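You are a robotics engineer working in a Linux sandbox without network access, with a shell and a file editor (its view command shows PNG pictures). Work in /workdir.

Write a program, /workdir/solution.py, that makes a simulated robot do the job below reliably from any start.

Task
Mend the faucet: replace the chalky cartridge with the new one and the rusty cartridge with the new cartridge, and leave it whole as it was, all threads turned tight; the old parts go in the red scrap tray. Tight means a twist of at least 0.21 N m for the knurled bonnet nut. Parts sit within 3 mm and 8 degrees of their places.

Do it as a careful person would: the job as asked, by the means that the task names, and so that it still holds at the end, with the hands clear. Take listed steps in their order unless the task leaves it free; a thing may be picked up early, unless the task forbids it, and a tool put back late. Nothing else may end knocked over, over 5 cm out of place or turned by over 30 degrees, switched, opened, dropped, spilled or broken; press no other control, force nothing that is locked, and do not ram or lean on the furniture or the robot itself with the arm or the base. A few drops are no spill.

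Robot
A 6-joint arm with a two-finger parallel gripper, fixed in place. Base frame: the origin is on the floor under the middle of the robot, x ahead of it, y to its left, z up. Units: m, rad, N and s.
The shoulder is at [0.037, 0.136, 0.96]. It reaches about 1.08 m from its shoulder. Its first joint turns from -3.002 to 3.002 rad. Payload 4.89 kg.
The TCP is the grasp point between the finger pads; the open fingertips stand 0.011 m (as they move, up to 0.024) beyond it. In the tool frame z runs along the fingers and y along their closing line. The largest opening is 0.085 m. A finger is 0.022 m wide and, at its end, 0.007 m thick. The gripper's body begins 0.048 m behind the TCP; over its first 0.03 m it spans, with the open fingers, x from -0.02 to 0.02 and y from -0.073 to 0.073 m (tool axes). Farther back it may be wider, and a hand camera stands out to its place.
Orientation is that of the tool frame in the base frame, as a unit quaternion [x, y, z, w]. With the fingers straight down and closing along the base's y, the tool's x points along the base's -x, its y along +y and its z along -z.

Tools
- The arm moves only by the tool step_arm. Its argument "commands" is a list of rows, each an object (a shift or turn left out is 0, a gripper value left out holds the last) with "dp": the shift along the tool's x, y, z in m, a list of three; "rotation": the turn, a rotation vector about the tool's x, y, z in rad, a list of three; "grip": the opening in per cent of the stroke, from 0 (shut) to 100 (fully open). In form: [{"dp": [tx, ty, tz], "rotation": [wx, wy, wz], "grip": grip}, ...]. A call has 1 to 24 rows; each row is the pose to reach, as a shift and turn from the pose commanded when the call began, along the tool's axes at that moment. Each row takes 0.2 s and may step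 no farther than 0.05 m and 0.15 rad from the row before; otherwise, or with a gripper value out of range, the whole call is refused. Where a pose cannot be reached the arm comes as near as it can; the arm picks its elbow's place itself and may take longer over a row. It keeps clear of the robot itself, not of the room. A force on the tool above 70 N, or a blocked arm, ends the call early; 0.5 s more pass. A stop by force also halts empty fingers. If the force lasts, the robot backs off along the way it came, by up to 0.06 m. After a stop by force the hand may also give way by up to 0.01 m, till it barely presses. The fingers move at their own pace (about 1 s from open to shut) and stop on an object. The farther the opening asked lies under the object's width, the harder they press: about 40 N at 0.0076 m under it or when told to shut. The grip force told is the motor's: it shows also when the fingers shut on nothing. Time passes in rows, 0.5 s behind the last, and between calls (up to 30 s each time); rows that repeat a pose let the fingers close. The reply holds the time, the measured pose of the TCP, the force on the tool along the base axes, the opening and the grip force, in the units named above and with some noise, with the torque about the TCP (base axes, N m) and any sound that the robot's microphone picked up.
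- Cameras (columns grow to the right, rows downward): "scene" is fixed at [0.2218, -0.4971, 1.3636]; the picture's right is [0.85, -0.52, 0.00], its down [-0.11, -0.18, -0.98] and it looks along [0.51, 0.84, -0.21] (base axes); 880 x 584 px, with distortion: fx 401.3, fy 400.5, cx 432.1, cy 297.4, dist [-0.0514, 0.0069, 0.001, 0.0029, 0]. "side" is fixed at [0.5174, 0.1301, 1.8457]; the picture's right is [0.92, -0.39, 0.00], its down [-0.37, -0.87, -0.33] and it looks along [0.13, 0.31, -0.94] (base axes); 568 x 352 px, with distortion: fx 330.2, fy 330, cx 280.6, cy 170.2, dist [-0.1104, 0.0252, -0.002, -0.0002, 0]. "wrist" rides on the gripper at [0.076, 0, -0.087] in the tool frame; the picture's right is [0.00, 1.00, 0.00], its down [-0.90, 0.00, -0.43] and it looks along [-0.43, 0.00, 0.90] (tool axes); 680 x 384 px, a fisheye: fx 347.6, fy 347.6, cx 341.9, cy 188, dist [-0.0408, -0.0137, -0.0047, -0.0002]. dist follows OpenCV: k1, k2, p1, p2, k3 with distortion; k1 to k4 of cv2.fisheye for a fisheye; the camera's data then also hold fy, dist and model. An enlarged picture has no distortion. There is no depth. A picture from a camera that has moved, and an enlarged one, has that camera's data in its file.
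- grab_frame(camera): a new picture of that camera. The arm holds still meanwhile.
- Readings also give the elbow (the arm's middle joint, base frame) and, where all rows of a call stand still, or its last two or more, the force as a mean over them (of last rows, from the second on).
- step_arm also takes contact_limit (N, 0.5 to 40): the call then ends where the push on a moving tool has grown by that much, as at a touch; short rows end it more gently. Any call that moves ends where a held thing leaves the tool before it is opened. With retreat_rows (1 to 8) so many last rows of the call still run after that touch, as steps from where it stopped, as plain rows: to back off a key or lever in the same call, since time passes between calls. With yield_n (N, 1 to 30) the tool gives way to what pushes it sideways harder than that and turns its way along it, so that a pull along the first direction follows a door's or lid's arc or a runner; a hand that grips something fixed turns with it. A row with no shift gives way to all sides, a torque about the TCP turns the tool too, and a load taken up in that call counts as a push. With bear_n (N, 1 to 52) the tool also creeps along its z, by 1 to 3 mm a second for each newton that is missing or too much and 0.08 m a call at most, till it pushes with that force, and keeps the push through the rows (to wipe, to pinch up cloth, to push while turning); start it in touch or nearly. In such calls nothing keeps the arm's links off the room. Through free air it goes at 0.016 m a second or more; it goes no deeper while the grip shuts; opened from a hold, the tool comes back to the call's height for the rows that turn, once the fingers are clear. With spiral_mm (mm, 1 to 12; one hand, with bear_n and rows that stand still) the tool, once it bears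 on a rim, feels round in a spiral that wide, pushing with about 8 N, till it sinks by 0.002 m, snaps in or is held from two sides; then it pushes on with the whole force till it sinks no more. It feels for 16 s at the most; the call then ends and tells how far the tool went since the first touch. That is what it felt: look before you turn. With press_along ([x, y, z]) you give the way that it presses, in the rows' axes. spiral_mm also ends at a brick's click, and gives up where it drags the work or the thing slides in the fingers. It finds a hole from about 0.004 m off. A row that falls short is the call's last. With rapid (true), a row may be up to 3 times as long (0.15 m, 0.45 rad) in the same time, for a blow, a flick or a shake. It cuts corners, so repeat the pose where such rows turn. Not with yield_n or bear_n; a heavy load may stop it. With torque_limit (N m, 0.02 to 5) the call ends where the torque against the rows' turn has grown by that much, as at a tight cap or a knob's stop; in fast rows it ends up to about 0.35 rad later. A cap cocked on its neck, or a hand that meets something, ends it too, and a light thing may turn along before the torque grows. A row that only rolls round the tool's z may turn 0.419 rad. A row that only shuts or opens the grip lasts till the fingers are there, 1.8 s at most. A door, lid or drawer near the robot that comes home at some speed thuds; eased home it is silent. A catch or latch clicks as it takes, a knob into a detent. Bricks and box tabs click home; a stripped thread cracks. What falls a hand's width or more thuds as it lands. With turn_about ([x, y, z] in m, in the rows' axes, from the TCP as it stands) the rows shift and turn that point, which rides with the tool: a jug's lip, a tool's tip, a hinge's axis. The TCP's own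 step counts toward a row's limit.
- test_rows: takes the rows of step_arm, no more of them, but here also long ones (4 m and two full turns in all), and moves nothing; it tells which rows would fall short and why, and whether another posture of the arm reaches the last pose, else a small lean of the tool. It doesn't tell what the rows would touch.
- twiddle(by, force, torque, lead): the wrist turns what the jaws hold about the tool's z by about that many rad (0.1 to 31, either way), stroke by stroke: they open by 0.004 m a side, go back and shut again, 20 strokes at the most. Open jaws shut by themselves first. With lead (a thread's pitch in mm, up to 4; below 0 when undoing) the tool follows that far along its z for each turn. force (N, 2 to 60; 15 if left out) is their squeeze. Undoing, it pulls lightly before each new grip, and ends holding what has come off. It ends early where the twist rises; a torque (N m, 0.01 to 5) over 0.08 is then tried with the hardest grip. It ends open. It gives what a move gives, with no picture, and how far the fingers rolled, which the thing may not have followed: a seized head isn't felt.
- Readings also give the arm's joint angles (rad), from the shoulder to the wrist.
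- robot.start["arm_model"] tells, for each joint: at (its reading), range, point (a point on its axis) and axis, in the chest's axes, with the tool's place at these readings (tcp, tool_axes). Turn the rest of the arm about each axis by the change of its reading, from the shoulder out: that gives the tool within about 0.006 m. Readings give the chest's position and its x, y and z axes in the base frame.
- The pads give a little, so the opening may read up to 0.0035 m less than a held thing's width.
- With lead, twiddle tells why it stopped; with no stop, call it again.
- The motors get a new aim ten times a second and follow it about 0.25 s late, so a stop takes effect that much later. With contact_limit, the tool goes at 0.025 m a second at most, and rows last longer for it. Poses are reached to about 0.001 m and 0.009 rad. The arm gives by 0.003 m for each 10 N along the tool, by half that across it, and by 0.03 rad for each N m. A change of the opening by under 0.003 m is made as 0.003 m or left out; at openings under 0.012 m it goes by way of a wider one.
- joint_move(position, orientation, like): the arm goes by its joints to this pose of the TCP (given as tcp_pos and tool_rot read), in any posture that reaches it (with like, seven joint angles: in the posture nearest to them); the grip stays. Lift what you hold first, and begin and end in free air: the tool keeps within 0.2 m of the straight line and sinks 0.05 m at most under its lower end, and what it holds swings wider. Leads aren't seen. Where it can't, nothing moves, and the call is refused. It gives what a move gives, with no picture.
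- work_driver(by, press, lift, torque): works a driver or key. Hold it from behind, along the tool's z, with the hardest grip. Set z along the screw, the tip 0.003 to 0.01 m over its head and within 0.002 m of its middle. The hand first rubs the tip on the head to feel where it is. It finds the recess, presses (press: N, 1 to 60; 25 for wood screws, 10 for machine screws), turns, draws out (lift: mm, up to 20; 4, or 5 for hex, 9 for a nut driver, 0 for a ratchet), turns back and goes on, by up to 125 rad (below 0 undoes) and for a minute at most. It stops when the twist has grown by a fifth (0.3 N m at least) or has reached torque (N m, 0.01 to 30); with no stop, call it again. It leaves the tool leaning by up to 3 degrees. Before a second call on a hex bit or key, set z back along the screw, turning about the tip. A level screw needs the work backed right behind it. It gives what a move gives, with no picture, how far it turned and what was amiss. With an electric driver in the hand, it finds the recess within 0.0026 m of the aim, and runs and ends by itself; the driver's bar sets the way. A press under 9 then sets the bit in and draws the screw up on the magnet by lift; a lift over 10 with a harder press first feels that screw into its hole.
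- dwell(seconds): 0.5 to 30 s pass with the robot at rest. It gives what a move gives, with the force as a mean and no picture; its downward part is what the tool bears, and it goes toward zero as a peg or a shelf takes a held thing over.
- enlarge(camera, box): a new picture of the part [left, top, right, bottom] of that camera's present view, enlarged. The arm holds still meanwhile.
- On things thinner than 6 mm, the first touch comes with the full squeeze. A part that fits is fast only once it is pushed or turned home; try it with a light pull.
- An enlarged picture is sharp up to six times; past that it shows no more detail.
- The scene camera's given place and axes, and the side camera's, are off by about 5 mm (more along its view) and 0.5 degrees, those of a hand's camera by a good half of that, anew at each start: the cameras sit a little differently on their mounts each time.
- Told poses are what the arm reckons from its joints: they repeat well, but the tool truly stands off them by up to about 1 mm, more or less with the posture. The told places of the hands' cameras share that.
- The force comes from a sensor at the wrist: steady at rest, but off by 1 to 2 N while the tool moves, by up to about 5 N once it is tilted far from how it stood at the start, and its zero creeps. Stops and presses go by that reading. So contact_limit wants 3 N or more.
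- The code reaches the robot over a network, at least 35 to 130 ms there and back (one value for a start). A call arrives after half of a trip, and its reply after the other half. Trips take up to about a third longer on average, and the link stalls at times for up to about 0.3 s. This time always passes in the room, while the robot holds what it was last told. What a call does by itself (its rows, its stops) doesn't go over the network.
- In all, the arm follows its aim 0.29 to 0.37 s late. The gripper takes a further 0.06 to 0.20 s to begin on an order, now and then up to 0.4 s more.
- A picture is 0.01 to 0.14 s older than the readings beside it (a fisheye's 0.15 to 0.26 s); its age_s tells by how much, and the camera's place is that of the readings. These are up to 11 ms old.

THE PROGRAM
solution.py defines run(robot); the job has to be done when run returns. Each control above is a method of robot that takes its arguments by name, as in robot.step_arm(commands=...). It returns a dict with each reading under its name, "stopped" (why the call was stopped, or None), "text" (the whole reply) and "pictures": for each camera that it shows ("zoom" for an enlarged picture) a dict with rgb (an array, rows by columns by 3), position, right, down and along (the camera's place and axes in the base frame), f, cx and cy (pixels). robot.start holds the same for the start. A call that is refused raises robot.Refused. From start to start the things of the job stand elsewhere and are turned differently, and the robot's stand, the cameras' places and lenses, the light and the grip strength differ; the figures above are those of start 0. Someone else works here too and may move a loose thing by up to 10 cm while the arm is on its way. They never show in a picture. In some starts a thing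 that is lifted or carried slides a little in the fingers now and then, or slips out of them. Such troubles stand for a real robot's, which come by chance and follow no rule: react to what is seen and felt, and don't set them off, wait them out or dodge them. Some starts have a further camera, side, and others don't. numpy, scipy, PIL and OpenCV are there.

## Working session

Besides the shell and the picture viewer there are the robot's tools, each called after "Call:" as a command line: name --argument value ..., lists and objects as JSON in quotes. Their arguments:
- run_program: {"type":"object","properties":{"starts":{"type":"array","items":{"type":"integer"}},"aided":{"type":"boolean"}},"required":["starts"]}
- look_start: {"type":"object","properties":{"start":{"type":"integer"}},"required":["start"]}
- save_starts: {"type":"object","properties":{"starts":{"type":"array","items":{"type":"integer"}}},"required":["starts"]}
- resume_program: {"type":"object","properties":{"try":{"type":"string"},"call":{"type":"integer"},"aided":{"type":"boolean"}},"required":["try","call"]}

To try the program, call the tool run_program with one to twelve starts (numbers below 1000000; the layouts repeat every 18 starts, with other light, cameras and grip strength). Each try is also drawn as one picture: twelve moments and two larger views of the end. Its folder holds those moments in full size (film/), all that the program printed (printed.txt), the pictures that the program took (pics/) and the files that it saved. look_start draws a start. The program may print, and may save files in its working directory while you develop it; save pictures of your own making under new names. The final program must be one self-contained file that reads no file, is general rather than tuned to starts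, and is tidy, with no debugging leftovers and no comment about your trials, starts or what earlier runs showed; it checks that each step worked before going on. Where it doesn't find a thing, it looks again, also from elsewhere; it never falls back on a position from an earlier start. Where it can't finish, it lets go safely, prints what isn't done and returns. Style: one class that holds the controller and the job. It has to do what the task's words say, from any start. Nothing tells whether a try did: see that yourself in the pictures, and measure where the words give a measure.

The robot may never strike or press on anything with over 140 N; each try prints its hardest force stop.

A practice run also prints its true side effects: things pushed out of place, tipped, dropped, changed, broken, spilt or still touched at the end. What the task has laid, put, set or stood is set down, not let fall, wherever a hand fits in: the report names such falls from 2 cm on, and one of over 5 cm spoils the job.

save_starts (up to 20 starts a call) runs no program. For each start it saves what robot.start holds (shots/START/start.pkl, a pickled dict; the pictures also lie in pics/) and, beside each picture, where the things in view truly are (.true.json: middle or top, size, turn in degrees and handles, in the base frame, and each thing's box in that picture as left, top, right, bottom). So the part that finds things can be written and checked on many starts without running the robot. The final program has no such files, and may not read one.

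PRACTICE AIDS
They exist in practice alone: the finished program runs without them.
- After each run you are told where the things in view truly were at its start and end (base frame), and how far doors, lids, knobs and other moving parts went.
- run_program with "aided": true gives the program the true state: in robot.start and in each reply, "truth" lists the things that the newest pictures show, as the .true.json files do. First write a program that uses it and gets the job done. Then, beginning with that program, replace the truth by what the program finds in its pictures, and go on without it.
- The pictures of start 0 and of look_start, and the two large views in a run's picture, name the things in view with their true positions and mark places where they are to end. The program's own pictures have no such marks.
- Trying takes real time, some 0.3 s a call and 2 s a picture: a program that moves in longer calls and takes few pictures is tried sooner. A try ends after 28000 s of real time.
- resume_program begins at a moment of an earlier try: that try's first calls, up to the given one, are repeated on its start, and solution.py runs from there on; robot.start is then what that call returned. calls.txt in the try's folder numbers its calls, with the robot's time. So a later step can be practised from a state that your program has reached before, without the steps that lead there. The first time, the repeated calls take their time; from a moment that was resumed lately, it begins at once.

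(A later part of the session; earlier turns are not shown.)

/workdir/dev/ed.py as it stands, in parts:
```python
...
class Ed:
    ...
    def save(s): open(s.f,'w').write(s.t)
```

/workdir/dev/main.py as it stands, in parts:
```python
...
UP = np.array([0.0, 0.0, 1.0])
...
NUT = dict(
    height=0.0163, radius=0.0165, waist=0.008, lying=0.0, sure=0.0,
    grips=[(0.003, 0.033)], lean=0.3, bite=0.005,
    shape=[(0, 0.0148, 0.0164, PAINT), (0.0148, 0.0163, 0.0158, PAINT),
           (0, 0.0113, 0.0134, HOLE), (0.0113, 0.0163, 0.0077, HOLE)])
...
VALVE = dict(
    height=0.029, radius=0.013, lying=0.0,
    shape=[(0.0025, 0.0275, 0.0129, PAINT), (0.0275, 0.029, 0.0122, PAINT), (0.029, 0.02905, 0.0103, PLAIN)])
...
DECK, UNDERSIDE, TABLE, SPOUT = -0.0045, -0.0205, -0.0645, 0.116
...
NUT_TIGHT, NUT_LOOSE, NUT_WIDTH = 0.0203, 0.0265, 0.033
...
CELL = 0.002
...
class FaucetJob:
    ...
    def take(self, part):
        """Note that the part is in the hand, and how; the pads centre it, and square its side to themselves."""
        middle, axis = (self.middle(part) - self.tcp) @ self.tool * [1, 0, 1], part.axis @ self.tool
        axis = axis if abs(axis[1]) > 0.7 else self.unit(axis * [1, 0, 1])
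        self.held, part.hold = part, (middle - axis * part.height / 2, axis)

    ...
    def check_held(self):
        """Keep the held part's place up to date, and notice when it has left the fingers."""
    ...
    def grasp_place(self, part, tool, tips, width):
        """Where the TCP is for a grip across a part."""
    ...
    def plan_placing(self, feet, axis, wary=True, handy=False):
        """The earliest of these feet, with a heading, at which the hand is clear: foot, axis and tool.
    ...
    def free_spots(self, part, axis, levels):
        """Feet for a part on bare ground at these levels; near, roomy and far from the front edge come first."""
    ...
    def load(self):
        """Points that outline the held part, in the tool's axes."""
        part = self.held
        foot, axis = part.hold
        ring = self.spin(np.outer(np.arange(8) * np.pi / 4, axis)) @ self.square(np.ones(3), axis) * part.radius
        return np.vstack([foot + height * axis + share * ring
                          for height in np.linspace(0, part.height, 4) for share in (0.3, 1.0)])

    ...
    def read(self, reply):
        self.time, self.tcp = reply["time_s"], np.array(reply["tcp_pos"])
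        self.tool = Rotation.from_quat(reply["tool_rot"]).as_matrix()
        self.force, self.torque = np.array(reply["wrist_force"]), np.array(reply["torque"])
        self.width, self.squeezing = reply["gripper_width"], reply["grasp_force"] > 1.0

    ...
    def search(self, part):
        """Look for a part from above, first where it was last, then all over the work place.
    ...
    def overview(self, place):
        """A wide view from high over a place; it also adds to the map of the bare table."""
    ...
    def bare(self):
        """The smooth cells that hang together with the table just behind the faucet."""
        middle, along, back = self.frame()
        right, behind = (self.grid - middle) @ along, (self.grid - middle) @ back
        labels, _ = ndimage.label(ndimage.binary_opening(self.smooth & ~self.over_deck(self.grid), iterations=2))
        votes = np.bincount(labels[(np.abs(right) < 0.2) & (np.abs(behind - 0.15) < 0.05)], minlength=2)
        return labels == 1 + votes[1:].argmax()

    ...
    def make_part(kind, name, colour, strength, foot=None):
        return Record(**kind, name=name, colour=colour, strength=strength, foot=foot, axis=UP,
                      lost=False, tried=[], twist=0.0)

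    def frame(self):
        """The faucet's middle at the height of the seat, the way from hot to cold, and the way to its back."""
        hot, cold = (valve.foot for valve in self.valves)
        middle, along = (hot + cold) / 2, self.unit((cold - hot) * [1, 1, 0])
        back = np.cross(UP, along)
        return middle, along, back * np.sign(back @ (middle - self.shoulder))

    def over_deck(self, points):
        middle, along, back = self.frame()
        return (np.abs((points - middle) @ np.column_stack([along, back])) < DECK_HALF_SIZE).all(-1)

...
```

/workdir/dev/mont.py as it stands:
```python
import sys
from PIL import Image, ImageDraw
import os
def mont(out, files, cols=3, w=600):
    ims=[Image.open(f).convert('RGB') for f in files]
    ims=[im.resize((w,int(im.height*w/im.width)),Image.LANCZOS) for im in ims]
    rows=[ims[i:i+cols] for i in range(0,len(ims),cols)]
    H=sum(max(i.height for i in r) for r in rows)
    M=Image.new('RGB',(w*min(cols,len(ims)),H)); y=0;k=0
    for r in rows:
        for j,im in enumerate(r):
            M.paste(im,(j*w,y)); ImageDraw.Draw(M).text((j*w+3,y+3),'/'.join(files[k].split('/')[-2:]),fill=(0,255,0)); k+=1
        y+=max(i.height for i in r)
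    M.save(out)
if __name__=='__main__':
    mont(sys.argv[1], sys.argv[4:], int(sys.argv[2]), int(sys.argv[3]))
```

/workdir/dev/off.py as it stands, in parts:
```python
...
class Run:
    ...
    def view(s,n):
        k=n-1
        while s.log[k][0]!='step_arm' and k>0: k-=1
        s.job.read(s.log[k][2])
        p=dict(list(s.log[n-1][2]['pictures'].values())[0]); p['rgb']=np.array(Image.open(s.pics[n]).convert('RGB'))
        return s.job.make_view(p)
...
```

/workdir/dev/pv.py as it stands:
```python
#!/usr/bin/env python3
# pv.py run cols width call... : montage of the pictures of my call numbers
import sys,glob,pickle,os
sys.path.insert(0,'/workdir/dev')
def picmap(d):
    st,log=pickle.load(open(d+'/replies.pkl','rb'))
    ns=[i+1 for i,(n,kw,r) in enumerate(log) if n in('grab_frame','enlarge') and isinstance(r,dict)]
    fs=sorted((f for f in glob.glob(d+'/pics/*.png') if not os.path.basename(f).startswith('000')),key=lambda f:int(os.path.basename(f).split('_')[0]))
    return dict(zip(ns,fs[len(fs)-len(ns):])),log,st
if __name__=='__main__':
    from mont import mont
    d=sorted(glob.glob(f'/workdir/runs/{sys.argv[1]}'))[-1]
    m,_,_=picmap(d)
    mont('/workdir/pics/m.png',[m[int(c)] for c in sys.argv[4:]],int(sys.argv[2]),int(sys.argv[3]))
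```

```bash
cd /workdir; cat dev/lv.py; python3 dev/lv.py 034_start1014 95 170 | cut -c1-220 | head -120; ls runs/034_start1014/pics | head -80 | tr '\n' ' '
```

```text
#!/usr/bin/env python3
# lv.py run [from_call [to_call]] [-b brief]
import sys,re,glob
a=[x for x in sys.argv[1:] if not x.startswith('-')]; fl=[x for x in sys.argv[1:] if x.startswith('-')]
d=sorted(glob.glob(f'/workdir/runs/{a[0]}'))[-1] if not a[0].startswith('/') else a[0]
lo=int(a[1]) if len(a)>1 else 0; hi=int(a[2]) if len(a)>2 else 10**9
n=0
for l in open(d+'/log.txt'):
    l=l.rstrip()
    m=re.match(r'  \[(\d+)\]',l)
    if m: n=int(m.group(1))
    if not lo<=n<=hi: continue
    if m and ('enlarge' in l or 'grab_frame' in l): continue
    if '-b' in fl and m and not re.search(r'stopped|pop|snap|thud|click|crack|REFUSED',l): continue
    if '-s' in fl and (m or l.startswith('fit:')) and not re.search(r'thud|crack|REFUSED|70 N|left|blocked',l): continue
    l=l.replace("{'contact_limit': ","cl").replace('the force on the tool changed by as much as','contact').replace(', ',' ').replace('[0. 0. 1.]','UP')
    l=re.sub(r' +',' ',l)
    print(l[:200])
 [95] t149 11r p[0.2723 0.7472 0.9317] q6 0.035 F[0.2 0.3 0.3] Tz0.01 w0.0849
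fit: [96] hot nut q0.78 m69 [0.2737 0.7475 0.846 ] UP err[-0.3 0.5 1.2]
fit: [96] hot nut q0.79 m74 [0.2734 0.7468 0.8474] UP err[-0.6 -0.2 2.5]
fit: [96] hot nut q0.78 m73 [0.2732 0.7465 0.8478] [0.007 0.0149 0.9999] err[-0.7 -0.4 2.9]
plan_grasp: hot nut [0.2737 0.7475 0.872 ] z[-0. -0.0001 -1. ] y[-0.8859 0.4638 0. ] w0.033 useful True cost 0.60
unscrew == hot valve call 96
 [97] t152 2r g58 p[0.2723 0.7472 0.9317] q6 0.035 F[0.2 0.2 0.4] Tz0.02 w0.0489
 [98] t154 6r p[0.2724 0.7472 0.9023] q6 -0.169 F[0.8 0.7 0.3] Tz0.01 w0.0489
 [99] t156 7r cl6} p[0.2725 0.7474 0.8722] q6 -0.169 F[0.6 0.0 0.8] Tz0.02 w0.0489
 [100] t157 3r p[0.2725 0.7474 0.8723] q6 -0.169 F[0.6 0.4 0.6] Tz0.02 w0.0489
 [101] t158 3r p[0.2726 0.7474 0.8723] q6 -0.169 F[0.6 0.6 0.8] Tz0.02 w0.0489
 [102] t160 3r p[0.2725 0.7474 0.8723] q6 -0.169 F[0.4 0.4 0.7] Tz0.02 w0.0489
 [103] t160 1r p[0.2726 0.7474 0.8723] q6 -0.169 F[0.5 0.2 0.9] Tz0.03 w0.0489
 [104] t162 2r g55 p[0.2725 0.7474 0.8723] q6 -0.169 F[0.4 0.3 0.7] Tz0.02 w0.0489
 [105] t163 3r p[0.2736 0.7474 0.8722] q6 0.002 F[0.6 0.0 0.1] Tz0.03 w0.0489
 [106] t164 2r g0 p[0.2736 0.7474 0.8723] q6 0.002 F[0.4 0.3 0.4] Tz0.02 w0.0333
 [107] t169 20r p[0.2736 0.7473 0.8731] q6 -2.749 F[0.3 0.0 0.6] Tz0.0 w0.0333
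 [108] t170 3r p[0.2736 0.7473 0.8731] q6 -2.749 F[0.5 0.0 -4.8] Tz0.04 w0.0333
 [109] t171 1r p[0.2736 0.7473 0.8731] q6 -2.749 F[0.0 -0.6 0.0] Tz0.03 w0.0333
 [110] t172 1r p[0.2736 0.7473 0.8731] q6 -2.749 F[-0.1 -0.2 0.2] Tz0.04 w0.0333
 [111] t174 2r g55 p[0.2736 0.7473 0.8731] q6 -2.749 F[0.2 0.3 0.3] Tz0.03 w0.0477
 [112] t178 16r p[0.2733 0.7471 0.872] q6 2.749 F[0.6 0.2 -0.1] Tz0.02 w0.0477
 [113] t179 2r g0 p[0.2735 0.747 0.8722] q6 2.749 F[1.5 0.2 0.1] Tz0.02 w0.0333
 [114] t185 24r p[0.2734 0.7474 0.8732] q6 -0.548 F[0.3 0.8 0.4] Tz0.0 w0.0333
 [115] t189 16r p[0.2733 0.7472 0.8737] q6 -2.749 F[0.4 0.2 -0.3] Tz-0.02 w0.0333
 [116] t190 2r p[0.2733 0.7472 0.8737] q6 -2.749 F[0.7 0.6 -5.6] Tz0.02 w0.0333
 [117] t191 1r p[0.2733 0.7472 0.8737] q6 -2.749 F[0.0 -0.4 -1.5] Tz0.03 w0.0333
 [118] t192 1r p[0.2733 0.7472 0.8737] q6 -2.749 F[0.2 -0.1 -0.5] Tz0.02 w0.0333
 [119] t193 2r g55 p[0.2734 0.7472 0.8731] q6 -2.749 F[0.5 0.1 -0.6] Tz0.03 w0.0468
 [120] t197 16r p[0.2732 0.7473 0.8732] q6 2.752 F[0.4 0.7 0.0] Tz0.03 w0.0468
 [121] t198 2r g0 p[0.2734 0.7472 0.8734] q6 2.752 F[1.0 0.6 0.2] Tz0.02 w0.0333
 [122] t204 24r p[0.2735 0.7473 0.874] q6 -0.552 F[0.2 0.9 0.2] Tz-0.01 w0.0333
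 [123] t208 16r p[0.2735 0.7473 0.8745] q6 -2.747 F[0.3 0.2 -0.3] Tz-0.02 w0.0333
 [124] t209 3r p[0.2735 0.7475 0.8748] q6 -2.749 F[0.6 0.4 -5.4] Tz0.01 w0.0333
 [125] t210 1r p[0.2735 0.7475 0.8748] q6 -2.749 F[-0.1 -0.4 -1.3] Tz0.01 w0.0333
 [126] t211 1r p[0.2735 0.7475 0.8748] q6 -2.747 F[0.3 0.1 -0.6] Tz-0.01 w0.0333
 [127] t212 2r g55 p[0.2735 0.7475 0.8747] q6 -2.747 F[0.3 0.2 -0.4] Tz0.01 w0.0468
 [128] t216 16r p[0.2736 0.7474 0.8744] q6 2.752 F[0.4 0.4 0.0] Tz0.03 w0.0468
 [129] t218 2r g0 p[0.2735 0.7474 0.8744] q6 2.752 F[-0.2 0.5 0.1] Tz0.04 w0.0333
 [130] t223 24r p[0.2735 0.7475 0.8752] q6 -0.553 F[0.4 0.3 -0.2] Tz-0.01 w0.0333
 [131] t227 16r p[0.2734 0.7471 0.8755] q6 -2.749 F[0.7 0.6 -0.1] Tz0.0 w0.0333
 [132] t228 2r p[0.2734 0.7471 0.8755] q6 -2.749 F[0.9 0.6 -5.1] Tz0.04 w0.0333
 [133] t229 1r p[0.2734 0.7471 0.8755] q6 -2.749 F[0.4 -0.2 -1.0] Tz0.04 w0.0333
 [134] t230 1r p[0.2734 0.7471 0.8755] q6 -2.749 F[0.4 0.2 2.0] Tz0.04 w0.0333
 [135] t232 2r g55 p[0.2734 0.747 0.8744] q6 -2.749 F[0.5 0.3 -0.2] Tz0.03 w0.0468
 [136] t235 16r p[0.2732 0.7469 0.8744] q6 2.749 F[-0.2 0.4 0.4] Tz0.03 w0.0468
 [137] t237 2r g0 p[0.2734 0.7469 0.8746] q6 2.749 F[0.8 0.2 0.3] Tz0.03 w0.0333
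 [138] t243 24r p[0.2736 0.7474 0.8758] q6 -0.55 F[0.2 0.4 -0.3] Tz-0.01 w0.0333
 [139] t246 16r p[0.2735 0.7472 0.8763] q6 -2.747 F[0.7 0.2 0.1] Tz0.01 w0.0333
 [140] t248 3r p[0.2735 0.7472 0.8763] q6 -2.745 F[0.7 0.6 -5.5] Tz0.04 w0.0333
 [141] t249 1r p[0.2735 0.7472 0.8763] q6 -2.745 F[0.2 -0.3 -1.2] Tz0.04 w0.0333
 [142] t250 1r p[0.2735 0.7472 0.8763] q6 -2.745 F[0.6 0.4 -0.1] Tz0.03 w0.0333
 [143] t251 2r g55 p[0.2735 0.7471 0.8763] q6 -2.745 F[0.5 0.5 0.0] Tz0.03 w0.0477
 [144] t255 16r p[0.2736 0.7471 0.8762] q6 2.752 F[0.6 0.7 -0.1] Tz0.03 w0.0477
 [145] t257 2r g0 p[0.2737 0.7471 0.876] q6 2.752 F[0.5 0.8 0.3] Tz0.03 w0.0333
 [146] t262 24r p[0.2738 0.7473 0.8761] q6 -0.55 F[0.4 -0.1 -0.2] Tz0.03 w0.0333
 [147] t266 16r p[0.2739 0.7473 0.8763] q6 -2.752 F[0.5 1.0 0.0] Tz0.02 w0.0333
 [148] t267 2r p[0.2737 0.7473 0.8779] q6 -2.751 F[0.2 1.1 0.4] Tz0.03 w0.0333
 [149] t271 15r cl12} p[0.2738 0.7473 0.921] q6 -2.751 F[0.3 0.1 -0.9] Tz0.04 w0.0333
PRINT Trouble while trying to take off the hot nut: no room to put the hot nut
 [150] t283 3r cl12} p[0.2741 0.7474 0.9288] q6 -2.751 F[-0.1 0.6 -1.2] Tz0.02 w0.0333
TRUTH knurled bonnet nut [0.193 0.765 1.058] yaw 109.0 tilt 11
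 [151] t288 23r p[0.194 0.7684 1.0746] q6 -0.161 F[0.5 0.5 -0.2] Tz-0.02 w0.0333
TRUTH knurled bonnet nut [0.42 0.607 1.058] yaw 88.0 tilt 12
 [153] t293 20r p[0.4216 0.6101 1.0747] q6 -0.173 F[0.1 0.9 0.0] Tz0.03 w0.0333
TRUTH knurled bonnet nut [0.402 0.697 1.058] yaw 93.0 tilt 12
 [155] t296 9r p[0.4038 0.7005 1.0749] q6 -0.157 F[-0.1 0.8 0.0] Tz0.04 w0.0333
PRINT Trouble while recovering: no room to put the hot nut
TRUTH knurled bonnet nut [0.402 0.697 0.986] yaw 92.0 tilt 12
 [157] t312 24r cl4} p[0.4036 0.7003 1.0028] q6 -0.157 F[0.3 1.2 0.3] Tz0.01 w0.0333
TRUTH knurled bonnet nut [0.402 0.697 0.915] yaw 92.0 tilt 12
 [158] t318 24r cl4} p[0.4035 0.7006 0.9312] q6 -0.157 F[0.5 0.7 0.1] Tz0.01 w0.0333
 [159] t320 24r cl4} p[0.4045 0.7005 0.9181] q6 -0.159 F[2.1 0.7 0.3] Tz0.03 w0.0333 stopped in row 7: contact was asked; the commanded pose now lies on the ro
 [160] t321 2r g58 p[0.4053 0.7006 0.9182] q6 -0.157 F[4.0 2.0 0.1] Tz-0.01 w0.0501
TRUTH knurled bonnet nut [0.437 0.651 0.828] yaw -64.0 tilt 180
 [161] t323 4r p[0.4038 0.7009 0.9682] q6 -0.157 F[0.2 1.4 -0.2] Tz0.02 w0.0501
take_off_nut == hot valve call 161
locate hot nut [0.4026 0.6968 0.8947] [0.0913 0.1755 0.9802]
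search hot nut [0.4026 0.6968 0.8947] [0.0913 0.1755 0.9802]
 [162] t326 9r p[0.3693 0.6613 1.0749] q6 -0.173 F[0.3 1.0 0.2] Tz0.01 w0.0501
 [163] t327 2r g100 p[0.3693 0.6613 1.0749] q6 -0.173 F[0.3 1.2 0.7] Tz0.02 w0.0849
fit: [165] hot nut q0.93 m105 [0.4355 0.65 0.8392] [ 0.0958 0.0428 -0.9945] err[-0.7 -0.6 3.1]
fit: [165] hot nut q0.71 m67 [0.4365 0.6503 0.8252] [-0.0739 -0.0239 0.997 ] err[-1.1 -0.9 5.3]
fit: [165] hot nut q0.61 m51 [0.4321 0.6492 0.8294] [ 0.7619 0.2811 -0.5836] err[ 1.3 0.5 -3.3]
fit: [165] hot nut q0.67 m60 [0.4322 0.6473 0.8317] [ 0.6767 0.4366 -0.5928] err[ 0.7 -0.1 -1.1]
fit: [165] hot nut q0.66 m54 [0.4434 0.6543 0.8174] [-0.6148 -0.3853 0.6882] err[ 1.4 0.2 -5. ]
fit: [165] hot nut q0.61 m48 [0.4452 0.6538 0.8134] [-0.7037 -0.2209 0.6753] err[ 2.5 1. -9.1]
fit: [166] hot nut q0.00 m0 [0.2608 0.7682 0.7821] [0.0013 0.0316 0.9995] err[-176.2 117.4 -37.7]
fit: [166] hot nut q0.00 m0 [0.2768 0.755 0.8099] [-0.991 -0.0556 -0.1215] err[-168.2 103.6 -19.1]
fit: [166] hot nut q0.00 m0 [0.2588 0.7596 0.8048] [ 0.992 -0.1141 0.0534] err[-170.1 107.7 -22.8]
fit: [166] hot nut q0.00 m0 [0.2604 0.7567 0.8118] [ 0.9996 0.011 -0.0275] err[-168.4 105.8 -16.4]
fit: [166] hot nut q0.00 m0 [0.2767 0.7568 0.8114] [-0.9997 -0.0081 0.0238] err[-168.4 105.7 -16.4]
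fit: [166] hot nut q0.00 m0 [0.2786 0.752 0.8086] [-0.8718 0.4837 -0.0777] err[-165.5 105. -20. ]
fit: [166] hot nut q0.00 m0 [0.2589 0.7732 0.7921] [-0.0364 0.0582 -0.9976] err[-178.4 122.7 -44.1]
fit: [167] hot nut q0.27 m-3 [0.2139 0.8318 0.7797] [ 0.5703 0.7923 -0.2168] err[-218.4 187.2 -50.1]
fit: [167] hot nut q0.28 m-2 [0.2216 0.8436 0.7755] [-0.5945 -0.7853 0.1728] err[-220.2 186.2 -51.1]
fit: [167] hot nut q0.16 m-16 [0.2135 0.8349 0.7753] [0.7225 0.681 0.1195] err[-217.6 189.5 -51.7]
fit: [167] hot nut q0.10 m-14 [0.2308 0.8523 0.7793] [-0.6691 -0.7191 -0.1878] err[-211.6 195.4 -50.2]
fit: [167] hot nut q0.13 m-22 [0.2125 0.8386 0.7815] [ 0.2402 -0.9537 0.181 ] err[-222.6 179.8 -45. ]
fit: [167] hot nut q0.14 m-22 [0.2158 0.8236 0.7858] [-0.206 0.9412 -0.2678] err[-222.9 180.3 -44.4]
fit: [168] hot nut q0.19 m-15 [0.1424 0.8627 0.773 ] [-0.8233 -0.4583 -0.3349] err[-301.3 207.9 -57.7]
fit: [168] hot nut q0.17 m-15 [0.1345 0.8436 0.7742] [0.8733 0.442 0.2048] err[-295.4 196.2 -52.1]
fit: [168] hot nut q0.18 m-13 [0.1357 0.8437 0.7691] [ 0.6539 0.7266 -0.2108] err[-295.9 198.7 -60.6]
fit: [168] hot nut q0.52 m36 [0.1541 0.8503 0.7714] [-0.7654 -0.6433 0.0185] err[-289.2 194. -56.5]
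fit: [168] hot nut q0.33 m4 [0.1631 0.8489 0.8031] [-0.853 -0.3232 -0.4098] err[-280.8 195.3 -28.2]
fit: [168] hot nut q0.31 m2 [0.1409 0.8453 0.783 ] [0.8522 0.5162 0.0849] err[-289.2 198.5 -44.3]
fit: [168] hot nut q0.27 m-6 [0.147 0.859 0.7865] [ 0.6074 -0.7074 0.3615] err[-285. 202.2 -38.5]
fit: [168] hot nut q0.32 m4 [0.1486 0.857 0.7799] [-0.3914 0.4356 -0.8106] err[-291.6 209.5 -54.7]
fit: [169] hot nut q0.43 m19 [0.1244 0.9504 0.7509] [ 0.6731 -0.7368 -0.0643] err[-307.1 293.4 -77.7]
fit: [169] hot nut q0.41 m16 [0.1345 0.9391 0.7508] [-0.6684 0.6782 0.3055] err[-308. 293.6 -74.8]
fit: [169] hot nut q0.37 m10 [0.1537 0.9211 0.7843] [-0.532 -0.8015 0.273 ] err[-287.6 263.5 -41.4]
fit: [169] hot nut q0.38 m13 [0.1283 0.944 0.7596] [ 0.2155 -0.0107 -0.9765] err[-306.9 292.9 -76.3]
fit: [169] hot nut q0.37 m9 [0.1481 0.9038 0.794 ] [ 0.5421 0.7984 -0.2621] err[-284.5 259.3 -36.2]
fit: [169] hot nut q0.43 m20 [0.1326 0.9419 0.7477] [-0.3585 0.1653 0.9188] err[-307.3 292.3 -72.8]
 [170] t331 2r g100 p[0.3693 0.6613 1.0749] q6 -0.173 F[0.4 1.0 0.4] Tz0.02 w0.0849
000_scene.json 000_scene.png 000_side.json 000_side.png 000_wrist.json 000_wrist.png 004_wrist.json 004_wrist.png 005_zoom.json 005_zoom.png 007_wrist.json 007_wrist.png 008_zoom.json 008_zoom.png 009_zoom.json 009_zoom.png 010_zoom.json 010_zoom.png 013_wrist.json 013_wrist.png 014_zoom.json 014_zoom.png 016_wrist.json 016_wrist.png 017_zoom.json 017_zoom.png 018_zoom.json 018_zoom.png 022_zoom.json 022_zoom.png 024_zoom.json 024_zoom.png 027_zoom.json 027_zoom.png 029_zoom.json 029_zoom.png 032_zoom.json 032_zoom.png 034_zoom.json 034_zoom.png 037_zoom.json 037_zoom.png 039_zoom.json 039_zoom.png 043_wrist.json 043_wrist.png 044_zoom.json 044_zoom.png 045_zoom.json 045_zoom.png 046_zoom.json 046_zoom.png 047_zoom.json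 047_zoom.png 048_zoom.json 048_zoom.png 049_zoom.json 049_zoom.png 050_zoom.json 050_zoom.png 054_zoom.json 054_zoom.png 060_zoom.json 060_zoom.png 065_wrist.json 065_wrist.png 066_zoom.json 066_zoom.png 067_zoom.json 067_zoom.png 068_zoom.json 068_zoom.png 069_zoom.json 069_zoom.png 070_zoom.json 070_zoom.png 071_zoom.json 071_zoom.png 072_zoom.json 072_zoom.png 
```

```bash
cd /workdir/dev; cat > t12.py <<'EOF'
from off import *
from main import *
import re,os,sys
def setup(name, side='hot'):
    r=Run(name); j=r.job; txt=open(r.d+'/log.txt').read()
    tr=[t for k in range(60) if isinstance(r.log[k][2],dict) for t in r.log[k][2].get('truth',[])]
    j.seat=0.8245
    for s in('hot','cold'):
        f=np.array([*[t for t in tr if t['name']==s+' handle'][0]['centre'][:2],j.seat])
        v=j.make_part(VALVE,s,'brass',.3,f); j.valves.append(v); j.parts.append(v)
    steps=np.arange(-0.6,0.6,CELL); j.grid=np.stack(np.meshgrid(steps,steps,0.0,indexing='ij'),-1)[:,:,0]+j.frame()[0]; j.smooth=np.zeros(j.grid.shape[:2],bool)
    n0=int(re.search(r'take_off_handle == %s valve call (\d+)'%side,txt)[1])
    ks=[k for k in range(n0+1,n0+12) if r.log[k-1][0]=='grab_frame'][:2]
    return r,j,ks
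def feed(r,j,k):
    v=r.view(k); j.travel=lambda *a:None; j.grip=lambda *a:None; j.shoot=lambda:v; j.overview(j.frame()[0]); return v
if __name__=='__main__':
    r,j,ks=setup(sys.argv[1]); print(ks,j.cast)
    fs=[]
    for k in ks:
        v=feed(r,j,k)
        light = np.log(cv2.GaussianBlur(v.rgb.astype(np.float32), (0, 0), 1.5) + 25)
        slope = np.hypot(*np.gradient(light, axis=(0, 1))).max(-1)
        a=(slope<0.012); b=(np.ptp(light - np.log(j.cast), axis=-1) < 0.15)
        Image.fromarray(v.rgb).save(f'/workdir/pics/a{k}.png'); fs.append(f'/workdir/pics/a{k}.png')
        Image.fromarray((np.dstack([a,b,a&b])*255).astype(np.uint8)).save(f'/workdir/pics/c{k}.png'); fs.append(f'/workdir/pics/c{k}.png')
    img=np.dstack([j.smooth,j.bare(),j.over_deck(j.grid)]).astype(np.uint8)*200
    Image.fromarray(img[::-1,::-1]).save('/workdir/pics/b.png'); fs.append('/workdir/pics/b.png')
    from mont import mont; mont('/workdir/pics/m.png',fs,2,680)
EOF
python3 t12.py 034_start1014
```

```text
[70, 73] [1.0163 1.0252 0.9586]
```

View /workdir/pics/m.png

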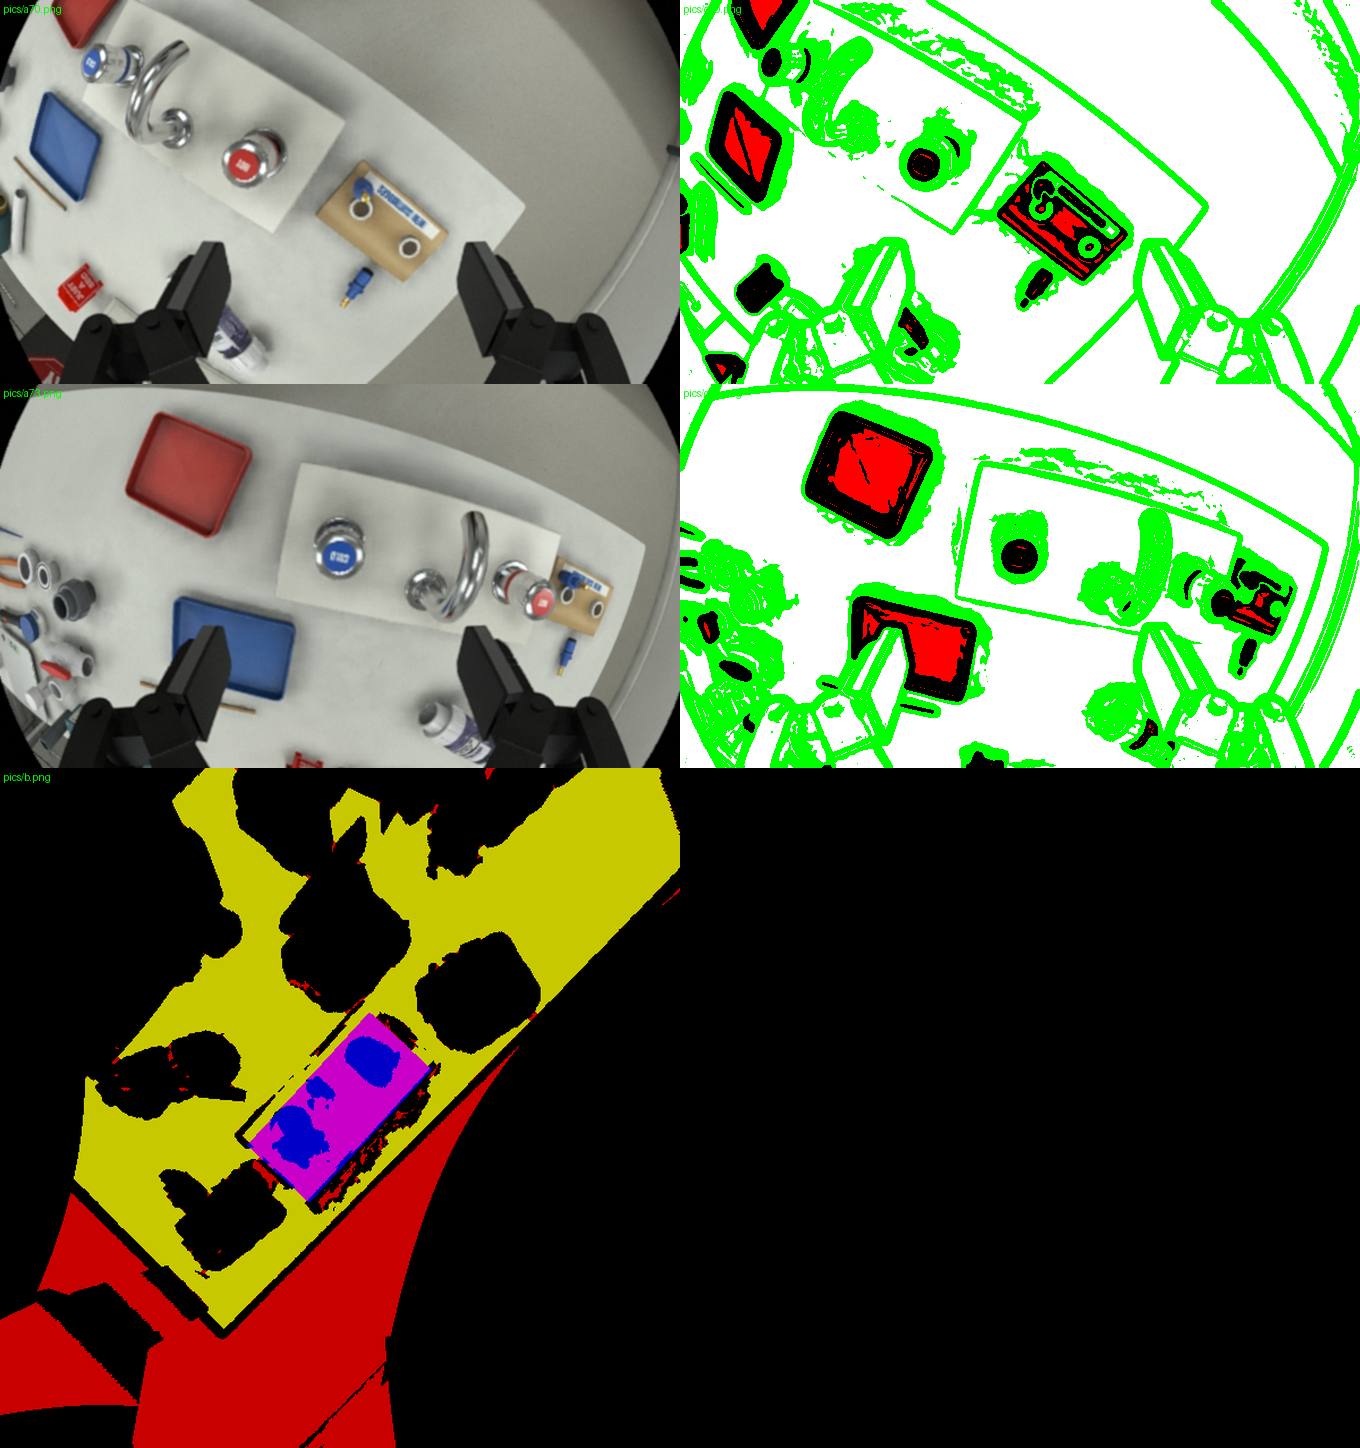

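```bash
cd /workdir/dev; cat > t13.py <<'EOF'
from t12 import *
r,j,ks=setup('034_start1014')
for k in ks: feed(r,j,k)
# replay the aim through the logged rows
z=[]
for n in range(143,150):
    name,kw,rep=r.log[n-1]; print(n,kw['commands'][-1].get('dp'),rep['tcp_pos'])
nut=j.make_part(NUT,'hot nut','brass',.3,j.valves[0].foot+NUT_LOOSE*UP); nut.valve=j.valves[0]; j.parts.append(nut)
for lag in (0,0.001,0.0018,0.002,0.0025):
    j.read(r.log[147][2]); j.aim=j.tcp,j.tool
    nut.foot=nut.foot+(j.tcp-j.grasp_place(nut,j.tool,*nut.grips[0]))[2]*UP+lag*UP; nut.axis=UP
    j.take(nut); j.read(r.log[148][2]); j.aim=j.tcp,j.tool; j.check_held()
    feet=j.free_spots(nut,UP,(TABLE,DECK))
    try: print(lag,len(feet),j.plan_placing(feet,UP)[0])
    except RuntimeError as e: print(lag,len(feet),e)
    nut.foot=j.valves[0].foot+NUT_LOOSE*UP
EOF
python3 t13.py
```

```text
143 None [0.2735, 0.7471, 0.8763]
144 [0.0, 0.0, 0.0] [0.2736, 0.7471, 0.8762]
145 None [0.2737, 0.7471, 0.876]
146 [-3.7341642116538716e-07, 1.248966653071179e-07, -0.0007878168688386479] [0.2738, 0.7473, 0.8761]
147 [2.3182498800885325e-07, 7.416816589275635e-08, -0.000525211256871743] [0.2739, 0.7473, 0.8763]
148 [0.0007493930091077862, 0.0005622869344633735, -0.0011872379294400846] [0.2737, 0.7473, 0.8779]
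149 [-2.0243447098031648e-05, 6.770829812397015e-06, -0.04270869785934947] [0.2738, 0.7473, 0.921]
0 300 [0.229 0.718 0.82 ]
0.001 300 [0.229 0.718 0.82 ]
0.0018 300 [0.229 0.718 0.82 ]
0.002 300 [0.229 0.718 0.82 ]
0.0025 300 no room to put the hot nut
```

```bash
cd /workdir; cat runs/033_start1018/printed.txt | head -30; ls runs/033_start1018; wc -l runs/033_start1018/calls.txt; head -c 600 runs/033_start1018/calls.txt; echo; cat runs/033_start1014/printed.txt | head
```

```text
Trouble while trying to take off the cold handle: no ground under the cold handle where it was expected
Trouble while recovering: no ground under the cold handle where it was expected
The faucet is mended.
calls.txt
film
film.png
pics
printed.txt
solution.py
691 runs/033_start1018/calls.txt
1 1.3 s step_arm
2 4.9 s step_arm
3 4.9 s grab_frame
4 5.1 s enlarge
5 8.4 s step_arm
6 8.5 s grab_frame
7 8.6 s enlarge
8 8.8 s enlarge
9 10.0 s step_arm
10 12.5 s step_arm
11 12.6 s enlarge
12 17.2 s step_arm
13 17.2 s enlarge
14 19.6 s step_arm
15 19.7 s enlarge
16 23.2 s step_arm
17 23.3 s enlarge
18 26.9 s step_arm
19 27.0 s enlarge
20 30.6 s step_arm
21 30.6 s enlarge
22 35.4 s step_arm
23 35.5 s enlarge
24 37.9 s step_arm
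25 38.0 s enlarge
26 41.4 s step_arm
27 42.6 s step_arm
28 42.6 s grab_frame
29 42.9 s enlarge
30 43.4 s enlarge
31 43.8 s enlarge
32 44.3 s enlarge
33 44.8 s enlarge

Trouble while trying to fit the new cold cartridge: the fingers met something
Trouble while trying to fit the new cold cartridge: the fingers met something
Trouble while trying to fit the new cold cartridge: the fingers met something
Trouble while trying to fit the new cold cartridge: the fingers met something
The faucet is mended.
```

```bash
cd /workdir; python3 - <<'EOF'
import json,glob,re
for run,lo,hi in (('033_start1018',330,470),):
    calls={int(l.split()[0]):l.split()[1:] for l in open(f'runs/{run}/calls.txt')}
    fs=sorted(glob.glob(f'runs/{run}/pics/*.json'),key=lambda f:int(re.findall(r'/(\d+)_',f)[-1]))
    print(json.load(open(fs[-1])))
    for f in fs:
        n=int(re.findall(r'/(\d+)_',f)[-1])
        if lo<=n<=hi+60:
            d=json.load(open(f)); print(f.split('/')[-1],[round(x,3) for x in d['position']],end=' | ')
    print()
    print([(k,v[0]) for k,v in calls.items() if v[-1]!='step_arm' and lo-30<=k<=hi])
EOF
```

```text
{'position': [0.6494, 0.3353, 1.1761], 'right': [-0.4909, 0.8712, -0.0012], 'down': [0.8449, 0.4763, 0.2432], 'along': [0.2124, 0.1184, -0.9699], 'f': 347.6, 'cx': 341.9, 'cy': 188.0, 'fy': 347.6, 'dist': [-0.0408, -0.0137, -0.0047, -0.0002], 'model': 'fisheye', 'age_s': 0.208}
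345_zoom.json [0.296, 0.606, 1.019] | 348_zoom.json [0.349, 0.751, 0.967] | 357_zoom.json [0.313, 0.596, 1.051] | 374_zoom.json [0.295, 0.606, 1.031] | 391_zoom.json [0.295, 0.607, 1.031] | 394_wrist.json [0.256, 0.673, 1.176] | 397_wrist.json [0.461, 0.486, 1.177] | 400_zoom.json [0.436, 0.486, 1.032] | 403_zoom.json [0.436, 0.486, 1.032] | 416_wrist.json [0.258, 0.674, 1.177] | 418_wrist.json [0.462, 0.486, 1.176] | 420_wrist.json [0.453, 0.606, 1.176] | 429_wrist.json [0.486, 0.469, 1.177] | 430_zoom.json [0.486, 0.469, 1.177] | 431_zoom.json [0.486, 0.469, 1.177] | 432_zoom.json [0.486, 0.469, 1.177] | 433_zoom.json [0.486, 0.469, 1.177] | 434_zoom.json [0.486, 0.469, 1.177] | 438_zoom.json [0.523, 0.815, 0.948] | 442_zoom.json [0.553, 0.615, 0.948] | 445_zoom.json [0.552, 0.628, 0.941] | 448_zoom.json [0.436, 0.487, 1.018] | 511_zoom.json [0.48, 0.522, 0.995] | 514_wrist.json [0.51, 0.404, 1.177] | 521_wrist.json [0.622, 0.359, 0.951] | 528_wrist.json [0.65, 0.335, 1.177] | 
[(300, '589.1'), (303, '594.5'), (311, '609.8'), (327, '639.3'), (343, '667.8'), (346, '672.8'), (349, '677.6'), (352, '682.3'), (355, '685.9'), (367, '716.8'), (369, '722.4'), (371, '725.7'), (379, '741.9'), (380, '742.1'), (381, '742.5'), (382, '742.9'), (383, '743.3'), (384, '743.7'), (388, '752.4'), (392, '760.6'), (395, '765.7'), (398, '772.2'), (457, '915.3'), (460, '920.3'), (467, '938.6')]
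```

```bash
cd /workdir; sed -n 350,381p runs/033_start1018/calls.txt | tr '\n' ';'; python3 - <<'EOF'
import sys; sys.path.insert(0,'/workdir/dev')
from mont import mont
d='/workdir/runs/033_start1018/pics/'
mont('/workdir/pics/m.png',[d+x+'.png' for x in ('397_wrist','416_wrist','420_wrist','429_wrist')],2,680)
EOF
```

```text
350 679.4 s step_arm;351 682.2 s step_arm;352 682.3 s enlarge;353 684.0 s step_arm;354 685.9 s step_arm;355 685.9 s enlarge;356 688.0 s step_arm;357 689.9 s step_arm;358 691.8 s step_arm;359 693.2 s step_arm;360 694.9 s step_arm;361 700.5 s step_arm;362 701.5 s step_arm;363 707.1 s step_arm;364 709.5 s step_arm;365 711.0 s step_arm;366 716.7 s step_arm;367 716.8 s grab_frame;368 722.3 s step_arm;369 722.4 s grab_frame;370 725.7 s step_arm;371 725.7 s grab_frame;372 731.0 s step_arm;373 733.4 s step_arm;374 734.5 s step_arm;375 735.9 s step_arm;376 737.4 s step_arm;377 740.1 s step_arm;378 741.8 s step_arm;379 741.9 s grab_frame;380 742.1 s enlarge;381 742.5 s enlarge;
```

View /workdir/pics/m.png

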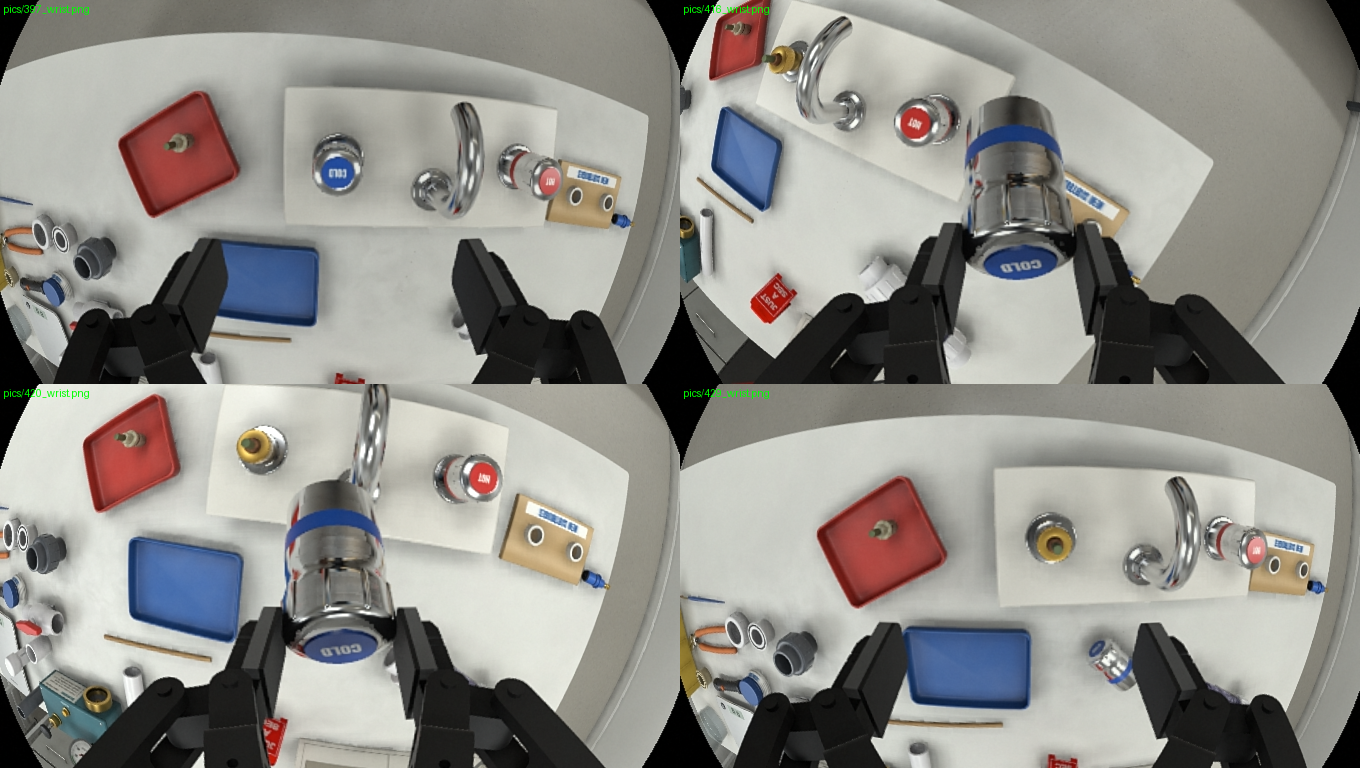

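```bash
cd /workdir; python3 - <<'EOF'
import json,glob,re
run='033_start1014'
calls={int(l.split()[0]):l.split()[1:] for l in open(f'runs/{run}/calls.txt')}
fs=sorted(glob.glob(f'runs/{run}/pics/*.json'),key=lambda f:int(re.findall(r'/(\d+)_',f)[-1]))
fs=[f for f in fs if not '/000_' in f]
cs=[k for k,v in calls.items() if v[-1]!='step_arm']
print(len(fs),len(cs))
for f,k in zip(fs,cs):
    if k>440:
        d=json.load(open(f)); print(k,f.split('/')[-1][:-5],[round(x,3) for x in d['position']],end=' | ')
EOF
```

```text
110 110
444 496_wrist [0.489, 0.382, 0.951] | 451 503_wrist [0.481, 0.409, 1.177] | 454 506_zoom [0.322, 0.615, 1.009] | 457 510_zoom [0.477, 0.522, 1.009] | 460 513_zoom [0.143, 0.868, 0.917] | 478 532_zoom [0.817, 0.469, 0.894] | 486 540_zoom [0.64, 0.51, 0.94] | 500 555_zoom [0.816, 0.474, 0.894] | 508 563_zoom [0.172, 0.727, 1.039] | 511 567_zoom [0.347, 0.677, 1.039] | 514 570_zoom [0.322, 0.616, 1.008] | 517 573_zoom [0.477, 0.523, 1.008] | 522 578_zoom [0.637, 0.517, 0.939] | 536 593_zoom [0.816, 0.473, 0.894] | 544 601_zoom [0.728, 0.467, 0.955] | 547 604_zoom [0.639, 0.518, 0.939] | 561 619_zoom [0.815, 0.471, 0.895] | 565 623_zoom [0.707, 0.499, 0.956] | 574 632_zoom [0.173, 0.726, 1.04] | 577 635_zoom [0.347, 0.677, 1.04] | 580 638_zoom [0.322, 0.616, 1.008] | 583 642_zoom [0.478, 0.522, 1.008] | 588 647_zoom [0.729, 0.466, 0.955] | 601 660_zoom [0.636, 0.451, 0.966] | 611 671_zoom [0.426, 0.531, 1.014] | 626 686_zoom [0.321, 0.615, 1.033] | 629 689_zoom [0.476, 0.523, 1.034] | 632 692_zoom [0.425, 0.581, 0.995] | 639 699_zoom [0.372, 0.552, 1.017] | 653 714_zoom [0.372, 0.551, 1.024] | 722 784_zoom [0.371, 0.552, 1.018] | 725 788_zoom [0.432, 0.709, 0.966] | 734 797_zoom [0.371, 0.552, 1.048] | 750 813_zoom [0.371, 0.552, 1.029] | 753 816_zoom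 [0.425, 0.532, 1.033] | 769 833_zoom [0.371, 0.552, 1.029] | 772 836_wrist [0.512, 0.366, 1.176] | 775 839_wrist [0.483, 0.409, 1.176] | 
```

```bash
cd /workdir; python3 - <<'EOF'
import sys; sys.path.insert(0,'/workdir/dev')
from mont import mont
d='/workdir/runs/033_start1014/pics/'
mont('/workdir/pics/m.png',[d+x+'.png' for x in ('513_zoom','532_zoom','540_zoom','555_zoom','578_zoom','593_zoom','601_zoom','604_zoom','619_zoom','623_zoom','647_zoom','660_zoom')],4,330)
EOF
sed -n 458,612p runs/033_start1014/calls.txt | awk '{printf "%s:%s%s ",$1,$2,($4=="step_arm"?"":"P")}'
```

```text
458:907.2 459:912.1 460:912.1P 461:918.4 462:920.2 463:922.3 464:923.6 465:924.9 466:926.2 467:927.9 468:929.3 469:947.0 470:951.9 471:956.1 472:957.9 473:959.4 474:960.8 475:964.0 476:969.6 477:971.1 478:971.2P 479:974.3 480:976.1 481:978.2 482:979.7 483:985.5 484:991.2 485:992.6 486:992.7P 487:998.6 488:1000.5 489:1002.4 490:1004.2 491:1005.9 492:1010.4 493:1014.9 494:1017.4 495:1018.9 496:1020.4 497:1023.3 498:1028.9 499:1030.4 500:1030.5P 501:1033.8 502:1035.6 503:1037.7 504:1039.2 505:1041.2 506:1046.9 507:1048.4 508:1048.4P 509:1049.5 510:1054.6 511:1054.7P 512:1056.2 513:1061.9 514:1061.9P 515:1063.0 516:1068.1 517:1068.1P 518:1069.7 519:1075.6 520:1081.3 521:1082.2 522:1082.2P 523:1088.5 524:1090.4 525:1092.5 526:1094.2 527:1095.8 528:1100.6 529:1104.9 530:1107.4 531:1108.9 532:1110.4 533:1113.7 534:1119.3 535:1120.8 536:1120.8P 537:1123.9 538:1125.7 539:1128.0 540:1129.5 541:1134.9 542:1140.5 543:1141.8 544:1141.8P 545:1147.0 546:1149.4 547:1149.5P 548:1155.5 549:1157.4 550:1159.2 551:1160.9 552:1162.6 553:1167.3 554:1171.6 555:1174.1 556:1175.6 557:1177.1 558:1180.2 559:1185.8 560:1187.3 561:1187.4P 562:1189.2 563:1194.8 564:1196.3 565:1196.3P 566:1199.4 567:1205.0 568:1206.5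 569:1208.5 570:1210.0 571:1212.0 572:1217.8 573:1219.3 574:1219.3P 575:1220.4 576:1225.4 577:1225.5P 578:1226.9 579:1232.5 580:1232.5P 581:1233.7 582:1238.7 583:1238.7P 584:1240.3 585:1244.6 586:1250.2 587:1251.3 588:1251.3P 589:1256.3 590:1258.1 591:1260.0 592:1261.7 593:1263.3 594:1270.0 595:1274.3 596:1276.8 597:1278.3 598:1279.8 599:1282.2 600:1285.8 601:1285.9P 602:1288.3 603:1290.1 604:1292.0 605:1293.2 606:1294.5 607:1295.8 608:1297.5 609:1298.9 610:1304.1 611:1304.2P 612:1305.7 
```

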